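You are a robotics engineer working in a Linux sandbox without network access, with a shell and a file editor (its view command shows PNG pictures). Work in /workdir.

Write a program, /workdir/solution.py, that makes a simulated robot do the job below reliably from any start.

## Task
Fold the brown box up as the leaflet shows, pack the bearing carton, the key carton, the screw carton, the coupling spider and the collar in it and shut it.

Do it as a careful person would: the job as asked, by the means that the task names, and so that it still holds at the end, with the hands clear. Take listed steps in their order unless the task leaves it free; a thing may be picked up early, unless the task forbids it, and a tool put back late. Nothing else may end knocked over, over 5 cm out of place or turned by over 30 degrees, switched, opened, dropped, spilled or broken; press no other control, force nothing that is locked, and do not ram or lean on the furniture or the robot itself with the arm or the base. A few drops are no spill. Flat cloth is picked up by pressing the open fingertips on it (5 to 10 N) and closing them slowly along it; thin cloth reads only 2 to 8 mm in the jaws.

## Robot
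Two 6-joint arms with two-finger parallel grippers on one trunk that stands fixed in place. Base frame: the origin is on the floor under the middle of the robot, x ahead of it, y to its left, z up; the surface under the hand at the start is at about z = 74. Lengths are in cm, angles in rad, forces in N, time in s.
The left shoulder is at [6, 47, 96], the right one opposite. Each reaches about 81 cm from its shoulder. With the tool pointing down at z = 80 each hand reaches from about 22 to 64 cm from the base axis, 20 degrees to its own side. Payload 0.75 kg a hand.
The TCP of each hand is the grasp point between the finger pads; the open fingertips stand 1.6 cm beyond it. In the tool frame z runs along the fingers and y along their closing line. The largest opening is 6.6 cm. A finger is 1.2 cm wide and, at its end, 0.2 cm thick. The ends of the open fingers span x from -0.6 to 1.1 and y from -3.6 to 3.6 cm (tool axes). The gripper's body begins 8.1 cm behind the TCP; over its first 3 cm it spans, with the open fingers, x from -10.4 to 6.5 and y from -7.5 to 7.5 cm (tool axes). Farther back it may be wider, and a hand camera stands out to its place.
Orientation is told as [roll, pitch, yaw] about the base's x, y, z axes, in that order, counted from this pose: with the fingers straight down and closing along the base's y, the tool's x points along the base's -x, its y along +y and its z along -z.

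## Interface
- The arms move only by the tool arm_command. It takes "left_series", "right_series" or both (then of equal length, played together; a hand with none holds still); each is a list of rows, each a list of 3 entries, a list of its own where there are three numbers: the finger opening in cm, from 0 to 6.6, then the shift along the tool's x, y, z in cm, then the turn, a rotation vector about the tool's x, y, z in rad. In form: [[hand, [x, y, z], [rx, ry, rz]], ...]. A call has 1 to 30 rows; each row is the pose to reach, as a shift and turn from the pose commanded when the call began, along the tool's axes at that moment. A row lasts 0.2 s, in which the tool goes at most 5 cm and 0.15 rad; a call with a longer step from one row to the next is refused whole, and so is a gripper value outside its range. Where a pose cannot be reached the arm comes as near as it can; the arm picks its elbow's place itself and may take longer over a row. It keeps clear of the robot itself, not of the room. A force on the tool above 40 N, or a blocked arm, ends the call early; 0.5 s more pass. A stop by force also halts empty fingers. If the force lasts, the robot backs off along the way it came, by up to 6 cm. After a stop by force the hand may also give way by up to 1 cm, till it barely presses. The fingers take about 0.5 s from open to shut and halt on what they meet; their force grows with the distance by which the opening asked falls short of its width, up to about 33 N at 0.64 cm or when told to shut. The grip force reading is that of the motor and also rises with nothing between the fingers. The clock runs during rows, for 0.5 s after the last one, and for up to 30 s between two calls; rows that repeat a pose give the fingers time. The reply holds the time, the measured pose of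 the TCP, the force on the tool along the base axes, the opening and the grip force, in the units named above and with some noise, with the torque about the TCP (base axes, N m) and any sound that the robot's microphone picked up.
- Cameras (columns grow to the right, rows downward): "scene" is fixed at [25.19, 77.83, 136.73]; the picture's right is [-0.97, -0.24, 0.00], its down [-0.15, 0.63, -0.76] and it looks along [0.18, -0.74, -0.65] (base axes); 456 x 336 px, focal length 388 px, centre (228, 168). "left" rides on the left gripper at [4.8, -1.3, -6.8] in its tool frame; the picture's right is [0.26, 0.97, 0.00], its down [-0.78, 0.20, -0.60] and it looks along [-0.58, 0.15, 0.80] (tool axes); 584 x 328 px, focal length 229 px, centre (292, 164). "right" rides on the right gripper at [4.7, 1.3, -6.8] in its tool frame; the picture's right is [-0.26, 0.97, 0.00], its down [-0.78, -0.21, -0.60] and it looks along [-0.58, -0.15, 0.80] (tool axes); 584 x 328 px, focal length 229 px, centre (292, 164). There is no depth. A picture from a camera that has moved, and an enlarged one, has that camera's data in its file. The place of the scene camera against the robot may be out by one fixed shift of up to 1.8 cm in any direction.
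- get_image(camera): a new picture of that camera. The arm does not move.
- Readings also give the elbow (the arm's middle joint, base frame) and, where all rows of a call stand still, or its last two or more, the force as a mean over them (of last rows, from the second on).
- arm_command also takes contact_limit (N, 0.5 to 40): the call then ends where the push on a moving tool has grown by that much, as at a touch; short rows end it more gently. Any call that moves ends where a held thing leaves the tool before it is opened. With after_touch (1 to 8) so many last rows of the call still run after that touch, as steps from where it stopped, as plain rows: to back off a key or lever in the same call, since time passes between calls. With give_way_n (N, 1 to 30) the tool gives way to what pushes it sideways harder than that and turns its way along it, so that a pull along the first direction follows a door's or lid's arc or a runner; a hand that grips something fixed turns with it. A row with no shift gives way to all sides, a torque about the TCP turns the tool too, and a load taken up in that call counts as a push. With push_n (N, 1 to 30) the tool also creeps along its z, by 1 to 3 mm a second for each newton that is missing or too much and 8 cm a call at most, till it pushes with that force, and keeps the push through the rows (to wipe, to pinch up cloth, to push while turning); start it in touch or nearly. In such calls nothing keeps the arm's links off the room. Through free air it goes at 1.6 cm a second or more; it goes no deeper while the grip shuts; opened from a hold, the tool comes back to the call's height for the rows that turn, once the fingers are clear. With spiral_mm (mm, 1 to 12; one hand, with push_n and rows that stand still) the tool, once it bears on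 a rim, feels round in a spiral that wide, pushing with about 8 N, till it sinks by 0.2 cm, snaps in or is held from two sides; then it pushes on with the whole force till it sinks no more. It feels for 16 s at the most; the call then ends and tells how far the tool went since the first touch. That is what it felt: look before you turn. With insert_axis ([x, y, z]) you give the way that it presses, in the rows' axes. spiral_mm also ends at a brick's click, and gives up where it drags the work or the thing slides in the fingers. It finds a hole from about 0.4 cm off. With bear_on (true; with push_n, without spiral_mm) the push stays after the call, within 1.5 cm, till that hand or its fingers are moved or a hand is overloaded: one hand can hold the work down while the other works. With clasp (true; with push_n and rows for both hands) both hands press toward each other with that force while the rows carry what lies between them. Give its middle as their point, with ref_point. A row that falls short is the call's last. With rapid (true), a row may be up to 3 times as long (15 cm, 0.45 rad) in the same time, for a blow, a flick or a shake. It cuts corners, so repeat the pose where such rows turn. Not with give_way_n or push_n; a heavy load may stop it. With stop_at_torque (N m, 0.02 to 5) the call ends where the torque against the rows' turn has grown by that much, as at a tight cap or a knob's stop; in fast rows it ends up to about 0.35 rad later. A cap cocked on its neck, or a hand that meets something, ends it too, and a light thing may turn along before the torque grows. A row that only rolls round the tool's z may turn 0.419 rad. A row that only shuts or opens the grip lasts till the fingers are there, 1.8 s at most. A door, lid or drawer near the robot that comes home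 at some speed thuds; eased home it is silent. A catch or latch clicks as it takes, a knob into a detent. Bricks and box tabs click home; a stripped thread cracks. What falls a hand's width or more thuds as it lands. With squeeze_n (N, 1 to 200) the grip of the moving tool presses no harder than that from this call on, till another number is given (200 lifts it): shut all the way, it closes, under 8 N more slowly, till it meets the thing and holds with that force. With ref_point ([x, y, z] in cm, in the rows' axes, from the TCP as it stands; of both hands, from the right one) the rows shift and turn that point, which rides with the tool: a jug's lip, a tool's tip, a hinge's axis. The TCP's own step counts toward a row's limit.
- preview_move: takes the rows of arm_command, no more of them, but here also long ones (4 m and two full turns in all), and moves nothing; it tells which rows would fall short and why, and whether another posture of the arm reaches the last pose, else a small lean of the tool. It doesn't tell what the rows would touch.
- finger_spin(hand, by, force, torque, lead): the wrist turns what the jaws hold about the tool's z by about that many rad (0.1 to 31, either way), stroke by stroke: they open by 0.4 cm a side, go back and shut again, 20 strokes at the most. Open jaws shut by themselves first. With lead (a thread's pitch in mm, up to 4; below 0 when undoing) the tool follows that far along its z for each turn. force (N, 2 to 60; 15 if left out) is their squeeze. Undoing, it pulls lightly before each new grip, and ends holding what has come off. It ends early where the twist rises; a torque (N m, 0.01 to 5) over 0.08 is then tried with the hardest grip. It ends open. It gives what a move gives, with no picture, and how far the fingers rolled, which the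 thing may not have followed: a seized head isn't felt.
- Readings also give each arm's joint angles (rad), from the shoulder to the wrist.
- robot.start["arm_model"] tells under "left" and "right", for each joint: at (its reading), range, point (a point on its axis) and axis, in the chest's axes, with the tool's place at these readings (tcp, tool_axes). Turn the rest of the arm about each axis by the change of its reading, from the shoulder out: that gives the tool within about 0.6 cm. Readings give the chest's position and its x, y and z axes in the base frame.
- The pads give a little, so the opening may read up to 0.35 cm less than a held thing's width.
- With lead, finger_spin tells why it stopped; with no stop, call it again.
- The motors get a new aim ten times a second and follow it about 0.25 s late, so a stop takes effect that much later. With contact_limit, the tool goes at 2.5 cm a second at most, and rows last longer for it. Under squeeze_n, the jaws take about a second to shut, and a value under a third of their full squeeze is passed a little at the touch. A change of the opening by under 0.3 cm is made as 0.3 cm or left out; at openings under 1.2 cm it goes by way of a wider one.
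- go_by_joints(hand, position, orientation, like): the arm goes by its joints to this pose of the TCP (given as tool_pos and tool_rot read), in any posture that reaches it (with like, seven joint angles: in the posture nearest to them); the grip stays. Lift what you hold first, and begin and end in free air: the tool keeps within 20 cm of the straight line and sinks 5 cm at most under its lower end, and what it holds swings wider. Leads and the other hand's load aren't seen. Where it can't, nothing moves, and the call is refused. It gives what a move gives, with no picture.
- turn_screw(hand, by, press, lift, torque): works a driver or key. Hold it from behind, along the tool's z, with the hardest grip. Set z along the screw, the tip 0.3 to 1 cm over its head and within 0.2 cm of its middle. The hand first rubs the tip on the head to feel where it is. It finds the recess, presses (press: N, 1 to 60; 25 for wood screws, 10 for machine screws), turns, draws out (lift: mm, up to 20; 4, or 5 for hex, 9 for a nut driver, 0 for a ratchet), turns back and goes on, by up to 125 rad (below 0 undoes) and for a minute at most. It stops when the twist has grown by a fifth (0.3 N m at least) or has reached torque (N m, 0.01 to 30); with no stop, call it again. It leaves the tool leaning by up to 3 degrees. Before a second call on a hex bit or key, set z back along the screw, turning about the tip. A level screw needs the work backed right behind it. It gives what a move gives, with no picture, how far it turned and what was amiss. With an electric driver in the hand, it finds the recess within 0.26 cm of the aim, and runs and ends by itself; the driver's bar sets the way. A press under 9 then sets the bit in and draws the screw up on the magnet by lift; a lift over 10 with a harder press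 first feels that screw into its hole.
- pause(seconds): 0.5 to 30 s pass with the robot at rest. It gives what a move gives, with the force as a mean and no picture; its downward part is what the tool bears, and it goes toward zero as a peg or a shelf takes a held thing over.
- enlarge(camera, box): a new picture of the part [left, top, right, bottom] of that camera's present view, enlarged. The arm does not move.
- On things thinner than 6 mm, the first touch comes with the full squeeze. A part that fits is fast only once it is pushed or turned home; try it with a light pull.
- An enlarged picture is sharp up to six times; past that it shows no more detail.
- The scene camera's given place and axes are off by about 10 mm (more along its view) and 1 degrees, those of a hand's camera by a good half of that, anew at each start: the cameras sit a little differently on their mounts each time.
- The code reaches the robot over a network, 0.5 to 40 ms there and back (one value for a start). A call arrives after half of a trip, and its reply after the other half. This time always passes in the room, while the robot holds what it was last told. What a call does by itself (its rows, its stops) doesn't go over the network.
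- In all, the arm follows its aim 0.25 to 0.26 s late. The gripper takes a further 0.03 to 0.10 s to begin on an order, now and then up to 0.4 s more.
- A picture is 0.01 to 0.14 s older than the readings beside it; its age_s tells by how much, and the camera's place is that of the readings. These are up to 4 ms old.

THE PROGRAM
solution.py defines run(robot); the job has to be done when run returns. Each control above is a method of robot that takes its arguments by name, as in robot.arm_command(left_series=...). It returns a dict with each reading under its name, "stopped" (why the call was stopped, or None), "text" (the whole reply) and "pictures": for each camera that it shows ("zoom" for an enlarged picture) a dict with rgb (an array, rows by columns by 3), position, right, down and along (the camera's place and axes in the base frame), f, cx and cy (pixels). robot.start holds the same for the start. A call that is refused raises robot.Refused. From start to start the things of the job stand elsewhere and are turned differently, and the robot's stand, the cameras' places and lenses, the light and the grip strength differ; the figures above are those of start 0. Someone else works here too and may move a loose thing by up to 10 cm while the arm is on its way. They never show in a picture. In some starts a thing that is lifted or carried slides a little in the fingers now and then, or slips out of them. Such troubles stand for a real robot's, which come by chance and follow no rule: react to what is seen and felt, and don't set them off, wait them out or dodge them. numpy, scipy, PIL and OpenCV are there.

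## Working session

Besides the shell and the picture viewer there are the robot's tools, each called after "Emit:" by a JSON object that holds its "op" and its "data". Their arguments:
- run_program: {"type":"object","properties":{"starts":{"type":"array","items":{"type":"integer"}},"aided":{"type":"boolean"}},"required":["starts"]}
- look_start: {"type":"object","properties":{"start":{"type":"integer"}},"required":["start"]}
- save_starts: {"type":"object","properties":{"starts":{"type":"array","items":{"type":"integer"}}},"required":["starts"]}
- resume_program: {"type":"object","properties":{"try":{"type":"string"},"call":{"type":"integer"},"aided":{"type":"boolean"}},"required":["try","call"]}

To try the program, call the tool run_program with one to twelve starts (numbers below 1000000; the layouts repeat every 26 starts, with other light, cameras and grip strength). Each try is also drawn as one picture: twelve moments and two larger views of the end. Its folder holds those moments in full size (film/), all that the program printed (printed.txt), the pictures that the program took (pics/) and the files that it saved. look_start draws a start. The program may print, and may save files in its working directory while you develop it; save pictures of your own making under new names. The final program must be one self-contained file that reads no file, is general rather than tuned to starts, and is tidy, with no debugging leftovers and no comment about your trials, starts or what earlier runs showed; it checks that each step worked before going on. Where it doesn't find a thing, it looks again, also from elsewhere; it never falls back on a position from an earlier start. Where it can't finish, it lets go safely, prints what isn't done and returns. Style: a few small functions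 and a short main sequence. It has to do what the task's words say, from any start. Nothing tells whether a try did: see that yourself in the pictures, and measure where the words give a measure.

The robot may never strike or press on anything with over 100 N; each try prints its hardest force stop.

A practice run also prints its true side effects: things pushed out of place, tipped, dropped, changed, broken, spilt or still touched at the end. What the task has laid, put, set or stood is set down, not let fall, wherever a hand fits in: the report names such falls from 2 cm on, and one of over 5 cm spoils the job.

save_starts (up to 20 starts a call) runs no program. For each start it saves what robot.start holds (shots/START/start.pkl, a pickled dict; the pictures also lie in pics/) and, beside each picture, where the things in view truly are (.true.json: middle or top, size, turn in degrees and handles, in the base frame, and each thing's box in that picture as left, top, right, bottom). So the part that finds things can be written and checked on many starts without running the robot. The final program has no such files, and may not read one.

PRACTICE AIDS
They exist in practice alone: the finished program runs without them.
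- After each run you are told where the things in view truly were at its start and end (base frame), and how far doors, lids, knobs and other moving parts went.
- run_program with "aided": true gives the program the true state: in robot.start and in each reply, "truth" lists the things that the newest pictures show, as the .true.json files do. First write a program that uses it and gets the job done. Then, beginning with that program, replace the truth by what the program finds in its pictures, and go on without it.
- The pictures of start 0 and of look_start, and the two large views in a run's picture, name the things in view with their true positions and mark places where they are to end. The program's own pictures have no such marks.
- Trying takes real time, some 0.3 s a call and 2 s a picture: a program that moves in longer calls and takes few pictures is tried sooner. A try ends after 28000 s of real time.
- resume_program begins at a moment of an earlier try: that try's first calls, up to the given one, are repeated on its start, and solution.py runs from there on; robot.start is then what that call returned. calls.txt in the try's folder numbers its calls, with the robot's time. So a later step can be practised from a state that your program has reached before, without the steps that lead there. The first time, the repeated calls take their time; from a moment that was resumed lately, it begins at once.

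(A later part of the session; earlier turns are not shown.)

```bash
cd /workdir && cat src/32_look.py src/35_hold.py
```

```text
# ------------------------------------------------------------------------------------- looking

def looking(arm, point, heading, distance, tilt=0.0, roll=0.0):
    """A pose whose camera sees the point beyond the open fingers, facing along the heading."""
    axes = Rotation.from_euler('xyz', [roll, tilt, heading], degrees=True).as_matrix() * [-1, 1, -1]
    sight = [4.4, -1.3 * arm.side, -8.4] + distance * np.array([-0.33, 0.09 * arm.side, 0.94])
    return Pose(point - axes @ sight, axes, OPEN)


def resting(arm):
    return Pose(np.array([32.0, 42.0 * arm.side, TABLE + 24]), np.diag([-1.0, 1.0, -1.0]), OPEN)


def take_view(rig, arm):
    return View(arm, rig.robot.get_image(camera=arm.name)['pictures'][arm.name])


def around(box, distance, step, angle):
    shifts, turns = np.arange(-distance, distance + 0.1, step), np.arange(-angle, angle + 1, 5 * step)
    return [(*(box.place + change), box.lid_side) for change in product(shifts, shifts, turns)]


def spot_blank(box, view):
    """Matches the flat blank in one view, however far off the camera is, and returns it or None."""
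    anywhere = list(product(range(24, 55, 3), range(-30, 31, 3), range(-90, 90, 15), (1, -1)))
    for places in (around(box, 0, 1, 0), around(box, 9, 1.5, 15), anywhere):
        seen = box.copy()
        view.locate(view.arm.offsets, view.arm.mount)
        search(seen, [view], places)
        share = fit(seen, [view], (), (20, 20, 12, 12, 8, 8, 5, 3, 2, 1, 1, 1), camera_play=(1.5, 0.06))
        if share > 0.8 and view.found > 200:
            return seen
    return None


def spot_fingertips(views):
    """The pixels of the two fingertips in the views of one hand."""
    dark = np.float32(np.median([view.light for view in views], 0) < 0.6)
    tips = []
    for corners in views[0].finger_pixels():
        x, y = corners[0].astype(int)
        drawn = np.float32(filled(dark.shape, [corners])[y - 12:y + 24, x - 18:x + 18])
        misfit = cv2.matchTemplate(dark[y - 26:y + 38, x - 32:x + 32], drawn, cv2.TM_SQDIFF)
        tips.append(corners[0] + cv2.minMaxLoc(misfit)[2] - 14)
    return np.array(tips)


def adjust(rig, box, views, fingertips):
    """Fits joint offsets, camera mounts and the blank's place; returns the worst view's miss."""
    play = np.tile(np.repeat([0.06, 0.06, 0.4, 0.01], 3), 2)

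    def misses(values):
        box.place[:] = values[24:]
        for arm, (offsets, mount) in zip(rig.arms, values[:24].reshape(2, 2, 6).copy()):
            arm.offsets, arm.mount = offsets, mount
        for view in views:
            view.locate(view.arm.offsets, view.arm.mount)
            yield (((view.pixels(box.to_base(view.marks)) - view.targets) * view.across).sum(1) * view.weights)[::4]
            if view.arm in fingertips:
                yield (view.finger_pixels()[:, 0] - fingertips[view.arm]).ravel()

    values = np.concatenate([np.r_[arm.offsets, arm.mount] for arm in rig.arms] + [box.place])
    values = least_squares(lambda x: np.concatenate([*misses(x), 2 * x[:24] / play]), values, max_nfev=6).x
    worst = max(np.sqrt(np.mean(miss ** 2)) for miss in misses(values) if len(miss) > 4)
    for arm in rig.arms:
        arm.aim = arm.pose()
    return worst


def viewpoints(arm, box, count):
    """Varied poses from which this hand sees the blank."""
    poses = []
    for along, heading, distance, tilt, roll in 2 * qmc.Halton(5, scramble=False).random(400) - 1:
        point = box.to_base([0, 7 + 20 * along, 0])
        pose = looking(arm, point, 180 * heading, 34 + 8 * distance, 25 * tilt, 25 * roll)
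        x, y, z = pose.tip
        if arm.reaches(pose, 0.2) and 22 < x < 50 and y * arm.side > -12 and z > TABLE + 16:
            poses.append(pose)
    return sorted(poses[:count], key=lambda pose: arm.joints(pose)[5])


def calibrate(rig):
    """Finds the flat blank and learns from its outline where the hands and cameras truly are."""
    box = Box([36, 0, 0], 1)
    for aside in (6, 15, 10):
        views = []
        for arm in rig.arms:
            rig.travel({other: resting(other) for other in rig.arms})
            poses, looks = [looking(arm, [36, aside * arm.side, TABLE], 0, 40)], 0
            while poses:
                rig.travel({arm: poses.pop(0)})
                rig.restate(arm)
                view = take_view(rig, arm)
                seen = spot_blank(box, view)
                if seen:
                    box = box if views else seen
                    views.append(view)
                    adjust(rig, box, views, {})
                looks += 1
                if looks == 1:
                    poses = viewpoints(arm, box, 12)
        own = {arm: [view for view in views if view.arm is arm] for arm in rig.arms}
        if min(map(len, own.values())) > 5:
            if adjust(rig, box, views, {arm: spot_fingertips(own[arm]) for arm in own}) < 1.8:
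                return box
    raise Failed('the flat box was not found')


def watching(box, arm, more=0.0):
    """Where a hand waits, with a good view of its end of the box."""
    point = box.to_base([0, 22 if arm.side == box.lid_side else -11, 0])
    for tilt, aside in product(range(0, -21, -5), range(0, 13, 3)):
        pose = looking(arm, point + [0, aside * arm.side, 0], -90 * arm.side + more, 33 + more / 4, tilt)
        if arm.reaches(pose, 0.1):
            return pose
    return resting(arm)


def stand_back(rig, box, more=0.0):
    for arm in rig.arms:
        rig.rise(arm, 10)
    rig.travel({arm: watching(box, arm, more) for arm in rig.arms})


def look(rig, box, *loose):
    """Stands back and measures where the box lies and how far the loose panels are folded."""
    for more in (0, 25, -15):
        stand_back(rig, box, more)
        views = [take_view(rig, arm) for arm in rig.arms]
        for places in (around(box, 0, 1, 0), around(box, 12, 1.5, 30)):
            seen = box.copy()
            search(seen, views, places)
            share = recognise(seen, views, loose)
            if share > 0.7:
                box.place, box.folds = seen.place, seen.folds
                return share
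    raise Failed('the box was not recognised')


def glance(rig, box, arm):
    """Checks from close by that the box has not moved, and refines its place for this hand."""
    view, seen = take_view(rig, arm), box.copy()
    share = fit(seen, [view], (), (6, 4, 3, 2, 2, 1, 1), place_play=(0.3, 0.3, 0.5), camera_play=(0.01, 0.001))
    if share > 0.55:
        box.place = seen.place
    elif share < 0.35 and view.expected > 120:
        raise Failed('the box is not where it was')
    return share, view.expected


def approach(rig, box, arm, pose, height=9.0):
    """Brings the hand over a pose, with a last glance at the box between the open fingers."""
    rig.hover(arm, pose._replace(width=OPEN), height)
    glance(rig, box, arm)
    if pose.width < OPEN:
        rig.move(arm, arm.aim._replace(width=pose.width))


def let_go(rig):
    """Opens the hands, lifts them off the work and frees their grip of any limit."""
    for arm in rig.arms:
        arm.aim = arm.pose()
        free = arm.aim._replace(width=min(arm.width + 2, OPEN))
        for pose in (free, shifted(free, 5 * (UP - free.axes[:, 2]))):
            with suppress(Blocked):
                rig.play({arm: arm.straight([pose], 1.5, 0.1)}, wait=3, squeeze_n=200)


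def until(rig, box, goal, done, step, loose=(), tries=4):
    """Repeats a step until a look at the box shows that it has worked."""
    while not done():
        if not tries:
            raise Failed(f'could not {goal}')
        tries -= 1
        try:
            step()
        except Failed as trouble:
            print(f'While trying to {goal}: {trouble}')
            let_go(rig)
        look(rig, box, *loose)


# ------------------------------------------------------------------------------------- holding

def bear_on_both(rig, arm, pose_for):
    """Feels for the roll at which both fingertips of the pressing hand touch.

    pose_for(lift) has one fingertip raised by that much; the lift found is returned.
    """
    low, high = pose_for(-0.35), pose_for(0.35)
    raised = np.sign(high.axes[2, 1] - low.axes[2, 1])

    def height():
        pose = arm.pose()
        return pose.tip[2] + raised * OPEN / 2 * pose.axes[2, 1]

    rig.land(arm, low)
    rig.move(arm, low)
    ground = height()
    rig.move(arm, high)
    lift = 0.35
    for _ in range(4):
        gap = height() - ground
        if gap < 0.04:
            break
        lift = max(lift - gap, -0.35)
        rig.move(arm, pose_for(lift))
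    return lift


def pressing(box, spot, lean, camera, lift, force):
    """Both open fingertips on the flat card, side by side along u, leaning toward v."""
    pose = box.pose([*spot, CARD], [lift / OPEN, sin(lean), -cos(lean)], [0, camera, 0], OPEN,
                    -force * UP)
    return pose._replace(tip=pose.tip + 0.45 * np.sign(pose.axes[2, 0]) * pose.axes[:, 0])


def hold(rig, box, arm, spot, lean, camera, force=16.0):
    approach(rig, box, arm, pressing(box, spot, lean, camera, 0, 0))
    return bear_on_both(rig, arm, lambda lift: pressing(box, spot, lean, camera, lift, force))


def pin(rig, box, arm, spot, lean, camera):
    approach(rig, box, arm, pressing(box, spot, lean, camera, 0, 0)._replace(width=0))
    pose = pressing(box, spot, lean, camera, 0, 21)._replace(width=0)
    rig.land(arm, pose)
    rig.move(arm, pose)


def leaning(arm, tip, camera):
    """The most upright pose of the shut hand that reaches this point."""
    away = unit((tip - arm.shoulder) * [1, 1, 0])
    for lean in range(8, 42, 2):
        z = sin(lean) * away - cos(lean) * UP
        y = unit(np.cross(z, camera))
        pose = Pose(tip, np.c_[np.cross(y, z), y, z], 0)
        if arm.reaches(pose, 0.05):
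            break
    return shifted(pose, (tip[2] - lowest(pose)) * UP)


def drag(rig, box, goal):
    """Slides the box along the table under the fingertips of both hands."""
    lid_spot = next((spot for spot in ([0, 25, CARD], [3, 25, CARD], [3, 21, CARD])
                     if box.to_base(spot)[0] > 28 and abs(box.to_base(spot)[1]) < 24), [3, 17, CARD])
    floor_spot = [0, -7 if box.folds['front wall'] < 45 else -3, CARD]
    back, front = rig.ends(box)
    grips = (back, lid_spot, (0, back.side, 0)), (front, floor_spot, (-1, 0, 0))
    for arm, spot, camera in grips:
        approach(rig, box, arm, leaning(arm, box.to_base(spot), camera))
        rig.land(arm, leaning(arm, box.to_base(spot), camera))
    places = np.linspace(box.place, goal, int(np.abs((goal - box.place) * [1.5, 1.5, 0.6]).max()) + 4)
    paths = {}
    for arm, spot, camera in grips:
        poses = [leaning(arm, Box(place, box.lid_side).to_base(spot), camera) for place in places]
        way = poses[-1].tip - poses[0].tip
        way /= max(np.linalg.norm(way), 1.0)
        press = 7 + 4 * np.linalg.norm(way) - 2 * way @ unit(poses[0].tip - arm.shoulder)
        paths[arm] = ([poses[0]._replace(push=-press * UP)] * 2
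                      + [pose._replace(push=5 * way - press * UP) for pose in poses + poses[-1:] * 2]
                      + poses[-1:])
    box.place = goal.copy()
    rig.play(paths)


def bring(rig, box, x, y, v=0.0, leeway=1.0):
    """Lays the box square at a place that suits the next step; it matters most at this v."""
    goal = Box([x, y * box.lid_side, 0], box.lid_side)

    def there():
        miss = box.to_base([0, v, 0]) - goal.to_base([0, v, 0])
        return (np.abs([*miss[:2], box.place[2]]) < leeway * np.array([0.9, 1.2, 3.5])).all()

    until(rig, box, 'slide the box into reach', there, partial(drag, rig, box, goal.place), tries=7)
```

```bash
cd /workdir && cat src/40_crease.py src/50_walls.py
```

```text
# ------------------------------------------------------------------------------------ creasing

# Where the box lies for work on its near and its far panels, with the lid toward the left.
FOR_NEAR_SIDE, FOR_FAR_PANELS, FOR_NEAR_WING = (39.5, -8), (33, -8), (39.5, -14)

# For each panel: the box's place, the hand (0 on the lid's side), a point of the hinge, the way
# outward, the panel's length, and the camera's side and the hand's tilt for lifting and swinging.
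Layout = namedtuple('Layout', 'station hand hinge outward length lifting swinging')
LAYOUTS = {
    'near side': Layout(FOR_NEAR_SIDE, 1, (-8.15, -1.5), (-1, 0), 4.85, (0, -1, 10), (0, 1, -25)),
    'far side': Layout(FOR_FAR_PANELS, 1, (8.15, -1.5), (1, 0), 4.85, (0, -1, 10), (0, 1, -25)),
    'inner wall': Layout(FOR_FAR_PANELS, 1, (0, -14.12), (0, -1), 4.38, (-1, 0, 10), None),
    'far wing': Layout(FOR_FAR_PANELS, 0, (7.7, 24), (1, 0), 4.1, (0, 1, 10), (0, -1, -22)),
    'near wing': Layout(FOR_NEAR_WING, 0, (-7.7, 24), (-1, 0), 4.1, (0, 1, 10), (0, -1, -18)),
    'flap': Layout(FOR_NEAR_WING, 0, (0, 29.75), (0, 1), 3.97, (1, 0, 10), (1, 0, 5)),
}


class Crease:
    """Poses of a hand that is open across a panel's hinge.

    Points and forces are (outward from the hinge, up from the table).
    """

    def __init__(self, box, layout, stance):
        self.box, self.tilt = box, stance[2]
        self.hinge, self.camera = np.array([*layout.hinge, 0.0]), np.array([*stance[:2], 0.0])
        self.plane = np.array([[*layout.outward, 0.0], UP])

    def pose(self, point, roll, width=OPEN, push=(0, 0)):
        """The outer fingertip is at the point, and the hand is rolled in over the hinge."""
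        across, square = np.array([[cos(roll), sin(roll)], [sin(roll), -cos(roll)]]) @ self.plane
        fingers = cos(self.tilt) * square - sin(self.tilt) * self.camera
        camera = cos(self.tilt) * self.camera + sin(self.tilt) * square
        tip = self.hinge + point @ self.plane - width / 2 * across - 0.45 * np.sign(self.tilt) * camera
        return self.box.pose(tip, fingers, camera, width, push @ self.plane)

    def outer_tip(self, pose):
        corner = pose.tip + 0.45 * np.sign(self.tilt) * pose.axes[:, 0]
        tips = corner + np.outer([-0.5, 0.5], pose.width * pose.axes[:, 1])
        return max((self.box.from_base(tips) - self.hinge) @ self.plane.T, key=lambda tip: tip[0])


def outside(fold, radius):
    """A point on a panel's outer face."""
    return radius * np.array([cos(fold), sin(fold)]) + CARD / 2 * np.array([sin(fold), 1 - cos(fold)])


def pinch_up(rig, box, name):
    """Lifts a flat panel a little by one fingertip pressed against its edge.

    The other fingertip bears on the card behind the hinge and slides toward it meanwhile,
    so that its friction keeps up the pinch.
    """
    layout = LAYOUTS[name]
    arm, crease = rig.ends(box)[layout.hand], Crease(box, layout, layout.lifting)
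    length, width = layout.length, layout.length + 0.9

    def standing(lift, gap=0.0, push=(-4, -20)):
        return crease.pose((length + gap, max(lift, 0)), bearing([width, lift - CARD]), width, push)

    def pinching(fold):
        span = outside(fold, length) + [0.1, lift - CARD]
        pose = crease.pose(outside(fold, length), bearing(span), np.linalg.norm(span), (-6, -20))
        return pose._replace(width=length - min(0.3 * fold, 1.2))

    bring(rig, box, *layout.station, layout.hinge[1])
    approach(rig, box, arm, standing(-0.4, 0.7))
    rig.land(arm, standing(-0.4, 0.7))
    rig.move(arm, standing(-0.4, 0.7, (0, -1)), standing(-0.4, -0.7, (0, -1)), step=0.3)
    crease.hinge += (crease.outer_tip(arm.pose())[0] - length) * crease.plane[0]
    rig.move(arm, standing(-0.3))
    ground = crease.outer_tip(arm.pose())[1]
    for lift in np.arange(-0.2, 0.6, 0.08):
        rig.move(arm, standing(lift), wait=0)
        gap = crease.outer_tip(arm.pose())[1] - ground
        if gap > 0.03:
            break
    lift -= gap
    rig.move(arm, standing(lift))
    rig.move(arm, pinching(0), squeeze_n=24, wait=3)
    rig.move(arm, *map(pinching, (1, 2, 3, 4, *range(6, 43, 3))), wait=8)
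    rig.move(arm, crease.pose((length + 0.7, 2.0), 10), squeeze_n=200)
    box.folds[name] = 15


def swing_over(rig, box, name, pinned, most, force, lean=4):
    """Takes a lifted edge on the finger's face, swings the panel over and lets the crease set."""
    layout = LAYOUTS[name]
    arm, crease = rig.ends(box)[layout.hand], Crease(box, layout, layout.swinging)

    def pushing(fold, push=5.0):
        roll, width = np.interp(fold, [40, 130], [-4, -lean]), np.interp(fold, [60, 120], [OPEN, 2.5])
        if fold < 80:
            depth = np.interp(fold, [14, 45], [0.9, 1.1]) * np.array([cos(80), sin(80)])
            return crease.pose(outside(fold, layout.length) - depth, roll, width, (-push, 0))
        return crease.pose(outside(fold, layout.length - 1.1), roll, width, (-push * sin(fold), push * cos(fold)))

    def beside():
        return crease.pose((layout.length + 0.7, 0), -4)

    bring(rig, box, *layout.station, layout.hinge[1], leeway=2.5)
    pin(rig, box, rig.ends(box)[1 - layout.hand], *pinned)
    approach(rig, box, arm, beside())
    rig.land(arm, beside())
    rig.move(arm, shifted(beside(), 0.1 * UP), *map(pushing, np.linspace(12, 40, 8)))
    rig.move(arm, *map(pushing, np.linspace(45, 90, 8)))
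    rig.move(arm, *map(pushing, np.linspace(95, most, 8)), pushing(most, force))
    rig.robot.pause(seconds=10)
    rig.move(arm, *[pushing(fold, 0) for fold in np.linspace(most, 80, 6)], crease.pose((2, 9), -4), wait=0)
    box.folds[name] = 0.6 * most


def lift_edge(rig, box, name):
    until(rig, box, f'lift the {name}', lambda: box.folds[name] > 9, partial(pinch_up, rig, box, name), (name,), 6)


def fold_up(rig, box, name, wanted, swings):
    """Folds a panel till it stays at the wanted angle, by these swings, each firmer than the last."""
    lift_edge(rig, box, name)
    until(rig, box, f'fold the {name}', lambda: box.folds[name] > wanted,
          lambda: swing_over(rig, box, name, *swings.pop(0)),
          tuple(other for other in PANELS if carried_by(other, name)), len(swings))


def fold_sides(rig, box):
    for name, u in (('near side', 1), ('far side', -1)):
        fold_up(rig, box, name, 87, [(((u, 3), -36, -1), 150, force) for force in (18, 21, 24, 24)])


def fold_lid_edges(rig, box):
    pinned = (0, 17.5), 36, 1
    for name in ('far wing', 'near wing'):
        fold_up(rig, box, name, 86, [(pinned, most, 8) for most in (152, 157, 162, 162)])
    fold_up(rig, box, 'flap', 54, [(pinned, most, 6, 20) for most in (108, 114, 120, 120)])

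# --------------------------------------------------------------------------------------- walls

FRONT = 'front wall', 'wall top', 'inner wall'


def turn_ear(rig, box, arm, where, end):
    """Takes an ear between the fingers and turns it in, far enough to spring back square."""
    s, name = (1 if where == 'far' else -1), f'{where} {end} ear'
    start, along = box.folds[name], np.array([0, 1 if end == 'back' else -1, 0])
    fingers = np.array([0.05, -0.08, 0]) * (name == 'far back ear') - UP

    def astride(fold, side, width, camera):
        rising, inward = np.array([s * cos(side), 0, sin(side)]), np.array([-s * sin(side), 0, cos(side)])
        ear = cos(fold) * along + sin(fold) * inward
        tip = [8.15 * s, 0, -0.6] + 8.32 * along + 3.5 * rising + 4.2 * ear
        return box.pose(tip, fingers, camera * ear, width)

    def path(camera):
        turning = [astride(fold, 88, 0, camera) for fold in np.linspace(max(start, 0), 154, 16)]
        return [astride(start, box.folds[where + ' side'], 4.5, camera)._replace(axes=turning[0].axes),
                *turning]

    camera = min((1, -1), key=lambda c: max(abs(arm.joints(pose)[5]) for pose in path(c)))
    approach(rig, box, arm, path(camera)[0])
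    first, shut, *poses = path(camera)
    rig.move(arm, first, shut._replace(width=2), shut, step=1.5, squeeze_n=20, wait=3)
    rig.move(arm, *poses, swing=0.1, wait=20)
    rig.move(arm, *[astride(fold, 87, 2.5 * (fold < 125), camera) for fold in range(145, 84, -15)],
             swing=0.14, wait=0, squeeze_n=200)
    rig.rise(arm, 9)
    box.folds[name] = 82


def fold_ears(rig, box, end):
    """Turns in the two ears at this end, while the other hand holds the other end down."""
    def left_out():
        return [where for where in ('far', 'near') if box.folds[f'{where} {end} ear'] < 55]

    def step():
        back, front = rig.ends(box)
        bring(rig, box, *FOR_FAR_PANELS, leeway=1.0 if end == 'back' else 2.0)
        hold(rig, box, *((front, (0, -11.5), 25, 1) if end == 'back' else (back, (0, 15), -10, -1)))
        for where in left_out():
            turn_ear(rig, box, back if end == 'back' else front, where, end)

    until(rig, box, f'turn in the {end} ears', lambda: not left_out(), step, (f'far {end} ear', f'near {end} ear'))


def at_front(box, v, z, roll, width, finger, push=NO_PUSH):
    """The hand rolled toward the front wall, with its inner (1) or outer (-1) fingertip at v, z."""
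    across = np.array([0, cos(roll), sin(roll)])
    return box.pose([0, v, z] - finger * width / 2 * across, [0, sin(roll), -cos(roll)], [-1, 0, 0], width, push)


def raise_front(rig, box, arm):
    """Slides one finger under the lifted edge and swings the front wall up on it."""
    path = [(-20.0, 0.15), (-18.0, 0.15), (-16.5, 1.8)]
    path += [(-8.65 - 7.3 * cos(angle), 7.3 * sin(angle)) for angle in range(25, 106, 10)]
    approach(rig, box, arm, at_front(box, *path[0], 45, OPEN, -1), 12)
    poses = [at_front(box, v, z, 45, OPEN, -1) for v, z in path]
    rig.land(arm, shifted(poses[0], -0.05 * UP))
    for i in range(0, 12, 3):
        rig.move(arm, *poses[i:i + 3], step=1.0)
    rig.move(arm, at_front(box, -13, 6.5, 45, OPEN, -1), at_front(box, -22, 6.5, 45, OPEN, -1))


def roll_front(rig, box, arm):
    """Rolls the inner wall over the ears and pinches it to the front wall."""
    def rolling(fold):
        top, radius = min(0.7 * fold, 75), np.interp(fold, [90, 150], [2.0, 3.9])
        v = -8.65 + 0.66 * sin(top) + radius * sin(fold) - 0.15 * cos(fold)
        z = 4.96 + 0.66 * cos(top) + radius * cos(fold) + 0.15 * sin(fold)
        roll = np.interp(fold, [30, 140], [45, 0])
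        push = 6 * np.array([0, max(cos(fold), 0), -sin(fold)])
        return at_front(box, v, z, roll, 3.5 if fold < 80 else (v + 8.7) / cos(roll), 1, push)

    poses = [at_front(box, -8.65 - 7 * cos(angle), 7 * sin(angle), 45, 3.2, 1) for angle in range(38, 89, 10)]
    rig.move(arm, at_front(box, -18, 5, 45, 3.2, 1))
    rig.move(arm, *poses, step=1.0)
    rig.move(arm, *map(rolling, range(0, 151, 15)))
    for roll in (0, 4, 8, 4, 0, -4, -8, -12, -16, 0):
        rig.move(arm, at_front(box, -8.3, 1.5, roll, 0, 1), wait=2)
    rig.move(arm, at_front(box, -8.3, 1.9, 0, 3, 0), wait=4)
    box.folds.update({'front wall': 90, 'wall top': 70, 'inner wall': 108})


def press_home(rig, box, arm):
    """Presses the rolled wall down and tells whether its tabs were heard to click in."""
    def on_top(height, force):
        return box.pose([0, -8.15, height], -UP, [0, -1, 0], 5, -force * UP)

    approach(rig, box, arm, on_top(6, 0))
    rig.move(arm, on_top(6, 0))
    for force in (0, 8, 16, 24):
        rig.move(arm, on_top(5.1, force), step=0.4)
    rig.move(arm, on_top(6, 0), shifted(on_top(10, 0), box.axes @ [0, -5, 0]))
    box.folds.update(dict.fromkeys(FRONT, 90))


def fold_front(rig, box):
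    def step():
        back, front = rig.ends(box)
        bring(rig, box, 33, -8 if box.lid_side > 0 else 2, leeway=2.0)  # clear of the tools on the left
        pin(rig, box, back, (0, 7), -22, -1)
        raise_front(rig, box, front)
        roll_front(rig, box, front)
        press_home(rig, box, front)

    rig.clicks = 0
    until(rig, box, 'lock the front wall', lambda: rig.clicks >= 2 and box.folds['front wall'] > 80, step, FRONT, 1)


def fold_box(rig, box):
    fold_sides(rig, box)
    lift_edge(rig, box, 'inner wall')
    fold_ears(rig, box, 'back')
    fold_ears(rig, box, 'front')
    fold_front(rig, box)
    fold_lid_edges(rig, box)
```

```bash
cd /workdir && cat src/60_lid.py src/70_pack.py; cat dev/t0.py dev/t6.py dev/h.py
```

```text
# ----------------------------------------------------------------------------------------- lid

def on_lid(angle, reach, depth):
    """A point so far along the lid and under it, when it has swung up from the table by the angle."""
    wall = min(angle, 90)
    return np.array([0, 8.65 + 4.8 * cos(wall) + reach * cos(angle) - depth * sin(angle),
                     0.15 + 4.8 * sin(wall) + reach * sin(angle) + depth * cos(angle)])


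def raise_back(rig, box, arm):
    """Lifts back wall and lid by the rear of a wing, far enough to stay up."""
    def holding(angle, width=0):
        return box.pose(on_lid(angle, 6.0, 2.0) - [7.7, 0, 0], [0, sin(angle / 3), -cos(angle / 3)],
                        [0, 1, 0], width, 3 * np.array([0, cos(angle + 45), sin(angle + 45)]) * (angle > 0))

    rig.hover(arm, holding(0, 3))
    rig.move(arm, holding(0, 3), holding(0), squeeze_n=15, wait=4)
    rig.move(arm, *map(holding, range(5, 71, 5)))
    rig.robot.pause(seconds=5)
    rig.move(arm, holding(55), holding(40), holding(40, 3), squeeze_n=200, wait=3)


def behind_lid(box, angle, force=0.0):
    """One fingertip behind the lid, with the lid's end between the open fingers."""
    lean = np.interp(angle, [40, 90], [50, 33])
    slope, depth = max(angle, 86 - lean), np.interp(angle, [10, 50, 100, 150], [6.5, 4.5, 2.0, 3.5])
    tip = on_lid(angle, 16.4, -0.15) - depth * np.array([0, cos(slope), sin(slope)])
    tip[2] = max(tip[2], 0.5)
    across = np.array([0, cos(lean), -sin(lean)])
    return box.pose(tip - OPEN / 2 * across, [0, -sin(lean), -cos(lean)], [-1, 0, 0], OPEN, -force * UP)


def spanning(box, front, rear, push=NO_PUSH):
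    """The two fingertips at these points, one behind the other along v."""
    across = rear - front
    return box.pose((front + rear) / 2, [0, across[2], -across[1]], [-1, 0, 0], np.linalg.norm(across), push)


def backing(box, angle, gap=0.0):
    """One fingertip on the lid near its hinge and the other behind the back wall."""
    front, v = on_lid(angle, 5.5, -0.15), 8.8 + gap
    return spanning(box, front, np.array([0, v, front[2] - np.sqrt(OPEN ** 2 - (v - front[1]) ** 2)]))


def tucking(box, angle, fold, push=NO_PUSH):
    """One fingertip on the lid near its end and the other on the flap, folded so far."""
    on_flap = on_lid(angle, 16.3 + 3.0 * cos(fold) + 0.15 * sin(fold), 3.0 * sin(fold) - 0.15 * cos(fold))
    return spanning(box, on_flap, on_lid(angle, 13.5, -0.15), push)


# ------------------------------------------------------------------------------------- packing

# The size, the turn after which it looks the same, its place (u, v) and the fingers' line there.
Part = namedtuple('Part', 'length width height symmetry slot closing')
PARTS = {
    'bearing carton': Part(5.2, 5.2, 1.8, 90, (-2.8, 4.0), (1, 0, 0)),
    'key carton': Part(5.6, 3.6, 1.8, 180, (0.0, -4.0), (1, 0, 0)),
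    'screw carton': Part(5.0, 4.0, 2.0, 180, (3.4, 4.0), (1, 0, 0)),
    'coupling spider': Part(4.2, 4.2, 1.6, 15, (-4.9, -2.7), (0, 1, 0)),
    'collar': Part(4.0, 4.0, 1.6, 15, (4.9, -2.7), (0, 1, 0)),
}


def gripping(tip, heading, lean, camera, width):
    """The fingers on both sides of the heading and leaning toward it; camera is 1 for ahead."""
    ahead = np.array([cos(heading), sin(heading), 0])
    y, z = camera * np.cross(ahead, UP), sin(lean) * ahead - cos(lean) * UP
    return Pose(np.array(tip, float), np.c_[np.cross(y, z), y, z], width)


def room_at(point, places):
    """The distance from a point to the nearest of the parts, up to 1.5."""
    gaps = [np.abs((point - [x, y, 0]) @ about_z(np.radians(yaw)))[:2] - np.array(PARTS[name][:2]) / 2
            for name, (x, y, yaw) in places.items()]
    return min([1.5] + [np.linalg.norm(np.maximum(gap, 0)) for gap in gaps])


def best_grip(rig, name, places, ground):
    """The cost, arm and pose of the handiest grip, or None if the part is too far off."""
    part, (x, y, yaw), choices = PARTS[name], places[name], []
    others = {other: place for other, place in places.items() if other != name}
    for arm, heading, camera in product(rig.arms, yaw + np.arange(0, 360, part.symmetry), (1, -1)):
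        for lean in range(0, 17, 4):
            pose = gripping([x, y, ground + 0.45], heading, lean, camera, min(part.width + 2, OPEN))
            if arm.reaches(pose, 0.04) and arm.reaches(shifted(pose, 9 * UP), 0.04):
                room = min(room_at(pose.tip + s * pose.width / 2 * pose.axes[:, 1], others) for s in (1, -1))
                overhang = max((pose.axes @ [-11.2, 0, -11])[0] - 7, 0)
                choices.append((lean + 50 * (1.5 - room) + 10 * overhang, arm, pose))
                break
    return min(choices, key=lambda choice: choice[0], default=None)


def slide_nearer(rig, name, place):
    """Draws a far part into easy reach under the fingertips."""
    top = np.array([*place[:2], TABLE + PARTS[name].height])
    arm = min(rig.arms, key=lambda arm: np.linalg.norm(top - arm.shoulder))
    goal = np.array([50.0, 14.0 * arm.side, top[2]])
    poses = [gripping(top + 0.2 * UP, bearing(top - arm.shoulder), lean, -1, 0) for lean in range(0, 45, 2)]
    pose = next((pose for pose in poses if arm.reaches(pose, 0.03)), poses[-1])
    push = 5 * unit(goal - top) - 12 * UP
    rig.hover(arm, pose, 6)
    rig.move(arm, shifted(pose, UP), wait=0)
    rig.move(arm, pose, pose._replace(push=-12 * UP), step=0.4)
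    rig.move(arm, pose._replace(push=push), shifted(pose, goal - top)._replace(push=push), step=1.0)
    rig.rise(arm, 9)


def put_in(rig, box, arm, name, grip):
    """Lifts the part by this grip and sets it down in its place in the box."""
    part = PARTS[name]
    rig.move(arm, shifted(grip, 2.5 * UP), wait=0)
    rig.move(arm, grip, step=0.7)
    rig.move(arm, grip._replace(width=0), squeeze_n=14, wait=4)
    held = arm.width
    rig.rise(arm, 7.5)
    pitch = np.degrees(np.arcsin(grip.axes[2, 0]))
    tip, across = box.to_base([*part.slot, CARD + 0.45]), bearing(box.axes @ part.closing)
    poses = [gripping(tip, across + side, pitch + more, 1, 0)
             for more in sorted(range(-40, 41, 2), key=abs) for side in (90, -90)]
    pose = next(pose for pose in poses if arm.reaches(pose, 0.03) and arm.reaches(shifted(pose, 7 * UP), 0.03))
    print('   pitch', round(pitch), round(np.degrees(np.arcsin(pose.axes[2, 0]))), 'held', held)
    rig.hover(arm, pose, 7.5)
    rig.move(arm, pose, step=0.8)
    rig.move(arm, pose._replace(width=held + 0.8), squeeze_n=200, wait=2)
    rig.rise(arm, 9)
def wrap(name,after):
    f=globals()[name]
    def g(rig,box,*a,**k):
        before=box.place.copy(); r=f(rig,box,*a,**k)
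        if not MOCK: after(rig.robot,rig,box,before,r,*a)
        return r
    globals()[name]=g
def _look(s,rig,box,before,r,*loose):
    print(s.n,'LOOK %.2f @'%r,F(box.place),'err',F(box.place-s.place,2),*[f"{SHORT[k]} {box.folds[k]:.0f}/{s.true.get(k,0):.0f}{'' if k in s.fresh else '?'}" for k in loose],'trim',F([a.trim for a in rig.arms],2))
wrap('look',_look)
wrap('glance',lambda s,rig,box,before,r,arm:print('   glance',arm.name[0],inspect.stack(0)[3].function,'%.2f %d'%r,'d',F(box.place-before,2)) if r[0]<.7 or np.abs((box.place-before)*[1,1,.3]).max()>.2 else None)
def s_sides(rig,box): look(rig,box); fold_sides(rig,box)
def s_ears(rig,box): lift_edge(rig,box,'inner wall'); fold_ears(rig,box,'back'); fold_ears(rig,box,'front')
def s_front(rig,box): fold_front(rig,box)
def s_wings(rig,box): fold_lid_edges(rig,box)
def s_pack(rig,box): pack(rig,box)
def s_lid(rig,box): shut(rig,box)
STAGES=['cal','sides','ears','front','wings','pack','lid']; LAST='lid'; LOUD=()
def trial(rig,box,spy):
    spy.verbose=False; todo=STAGES[STAGES.index(spy.more['stage'] if box else 'cal')+1:STAGES.index(LAST)+1]
    if not box:
        box=calibrate(rig); checkpoint(rig,box,'cal',stage='cal')
    for st in todo: globals()['s_'+st](rig,box); checkpoint(rig,box,st,stage=st)
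LAST='front'; LOUD=('roll_front','press_home')
def roll_front(rig, box, arm):
    def rolling(fold):
        top, radius = min(0.8 * fold, 85), np.interp(fold, [0, 60, 100, 150], [0.6, 1.1, 2.1, 3.9])
        v = -8.65 + 0.66 * sin(top) + radius * sin(fold) - 0.15 * cos(fold)
        z = 4.96 + 0.66 * cos(top) + radius * cos(fold) + 0.15 * sin(fold)
        roll = np.interp(fold, [30, 140], [45, 0])
        push = 20/(radius+.66) * np.array([0, max(cos(fold), 0), -sin(fold)])
        return at_front(box, v, z, roll, 3.5 if fold < 80 else (v + 8.7) / cos(roll), 1, push)
    poses = [at_front(box, -8.65 - 6.5 * cos(angle), 6.5 * sin(angle), 45, 3.2, 1) for angle in range(38, 89, 10)]
    rig.move(arm, at_front(box, -18, 5, 45, 3.2, 1))
    rig.move(arm, *poses, step=1.0)
    for f in range(0, 150, 30): rig.move(arm, *map(rolling,range(f+3,f+31,3)))
    for roll in (0, 8, 0, -8, -16):
        rig.move(arm, at_front(box, -8.3, 1.5, roll, 0, 1), wait=2)
    for roll in (-18,-14,-10,-6,-2):
        rig.move(arm, at_front(box, -7.85+(roll+13)*.06, 1.3, roll, 1.5, 1,-5*UP), swing=.02)
    rig.move(arm, at_front(box, -8.3, 1.9, 0, 3, 0), wait=4)
    box.folds.update({'front wall': 90, 'wall top': 70, 'inner wall': 108})

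# ================= dev harness =================
import sys, pickle, base64, traceback, time, inspect
np.set_printoptions(precision=2, suppress=True, linewidth=200)
def F(v,n=1): return ' '.join(f'%.{n}f'%a for a in v)
SHORT={'front wall':'fw','wall top':'wt','inner wall':'iw','back wall':'bw','lid':'lid','flap':'flap','far side':'fs','near side':'ns','far front ear':'ffe','near front ear':'nfe','far back ear':'fbe','near back ear':'nbe','far wing':'fwg','near wing':'nwg'}
class Spy:
    def __init__(s,robot):
        s.r=robot; s.start=robot.start; s.n=0; s.true={}; s.place=None; s.side=1; s.things={}; s.shown={}; s.fresh=set(); s.verbose=True; s.rig=None; s.log=[]; s.tilt=0; s.pics=[]; s.box=None; s.full=MOCK or open('full.txt','w')
        s.scene=robot.start.get('pictures',{}).get('scene'); s.note(robot.start)
    def note(s,r):
        th={t['name']:t for t in r.get('truth',[])}; s.things.update(th); s.fresh=set()
        if 'brown box' in th:
            b=th['brown box']; c=np.array(b['centre']); num=0; s.tilt=b['tilt']
            for n,d in(('back wall',8.65j),('front wall',-8.65j),('left side',-8.15),('right side',8.15)):
                if 'brown box '+n in th: num+=complex(*(np.array(th['brown box '+n]['pivot'])-c)[:2])*np.conj(d)
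            y=np.degrees(np.angle(num)) if num else b['yaw']; s.side=1 if abs(y)<90 else -1
            s.place=np.array([c[0],c[1],(y+90)%180-90]); s.fresh.add('floor')
        for k,t in th.items():
            if k.startswith('brown box ') and 'now' in t:
                k=k[10:].replace('lid wing','wing').replace('lid flap','flap').replace('right','far' if s.side>0 else 'near').replace('left','near' if s.side>0 else 'far'); s.true[k]=t['now']; s.fresh.add(k)
    def news(s):
        o=[f'{SHORT[k]}={v:.0f}' for k,v in s.true.items() if abs(v-s.shown.get(k,0))>1.9]
        s.shown.update({k:v for k,v in s.true.items() if abs(v-s.shown.get(k,0))>1.9})
        if s.place is not None and np.abs((s.place-s.shown.get('place',0))*[1,1,.3]).max()>.25: s.shown['place']=s.place; o.append('@'+F(s.place))
        if s.tilt>1: o.append(f'tilt{s.tilt}')
        return ' '.join(o)
    def __getattr__(s,name):
        def call(**k):
            r=getattr(s.r,name)(**k); s.n+=1; s.note(r)
            if name=='get_image' and k['camera']!='scene' and not MOCK:
                a=s.rig.arms[k['camera']=='right']; fr=inspect.stack(0)[1:]; b=next((f.frame.f_locals['box'] for f in fr if f.frame.f_locals.get('box')),None)
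                s.pics.append(dict(n=s.n,hand=a.name,truth=r.get('truth'),pic={k_:v for k_,v in r['pictures'][a.name].items() if k_!='rgb'},arm={k_:v for k_,v in a.__dict__.items() if k_!='aim'},box=b and (b.place.copy(),b.lid_side,dict(b.folds)),true=(s.place,s.side,dict(s.true),set(s.fresh)),by=[f.function for f in fr[1:5]]))
            if name=='arm_command':
                st=[f for f in inspect.stack(0)[1:] if f.function not in('play','move','travel')][0]; o=[]
                for a in s.rig.arms:
                    a.read(r)
                    if a.name+'_series' in k: o.append(f"{a.name[0]} e[{F(a.pose().tip-a.aim.tip)}] F[{F(a.force,0)}] w{a.width:.2f} g{a.grip:.0f}")
                extra=[l[:150] for l in r['text'].split('\n') if not l.startswith(('clock','left_','right_','chest','left joints','right joints','stops so far'))]
                s.log.append((s.n,st.function,[tuple(a.pose()) for a in s.rig.arms],dict(s.true),s.place,s.side))
                line=' '.join([str(s.n),st.function,*o,s.news(),*extra])
                if not MOCK:
                    print(line,file=s.full,flush=True)
                    if st.function in LOUD: print(line)
            return r
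        return call
    def zoom(s,P,half=16):
        p=s.scene;d=np.array(P)-p['position'];z=d@p['along'];x=(d@p['right'])/z*p['f']+p['cx'];y=(d@p['down'])/z*p['f']+p['cy'];k=half/z*p['f']
        return s.enlarge(camera='scene',box=[max(0,int(x-k*1.357)),max(0,int(y-k)),min(456,int(x+k*1.357)),min(336,int(y+k))])
def checkpoint(rig,box,tag,**more):
    s=rig.robot; print('CHECKPOINT',tag,s.n)
    if not MOCK: pickle.dump(dict(n=s.n,arms=[{k:(tuple(v) if k=='aim' else v) for k,v in a.__dict__.items()} for a in rig.arms],box=box.__dict__,more=more,spy={k:s.__dict__[k] for k in('true','place','side','shown','things')},scene={k:v for k,v in s.scene.items() if k!='rgb'}),open(f'cp_{tag}.pkl','wb'))
def run(robot):
    global MOCK
    MOCK=robot.__class__.__name__=='Mock'; out=sys.stdout
    if not MOCK: sys.stdout=open('out.txt','w',buffering=1)
    spy=Spy(robot); box=None; st=RESUME and pickle.loads(base64.b64decode(RESUME))
    if st:
        rig=Rig.__new__(Rig); rig.robot=spy; rig.arms=[Arm.__new__(Arm) for _ in 'lr']; rig.clicks=0
        for a,d in zip(rig.arms,st['arms']): a.__dict__.update(d); a.aim=Pose(*a.aim)
        box=Box([0,0,0],1); box.__dict__.update(st['box']); spy.__dict__.update(st['spy']); spy.n=st['n']; spy.scene=st['scene']; spy.more=st['more']
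        if MOCK: robot.put(rig.arms)
    else: rig=Rig(spy)
    spy.rig=rig; spy.verbose=not MOCK
    if MOCK: robot.spy=spy
    try: trial(rig,box,spy)
    except Failed as e: print("FAILED",e,[f.name for f in traceback.extract_tb(e.__traceback__)])
    except Exception: print(traceback.format_exc()[-700:])
    finally:
        sys.stdout=out
        if not MOCK: pickle.dump(spy.log,open('log.pkl','wb')); pickle.dump(spy.pics,open('pics.pkl','wb'))
```

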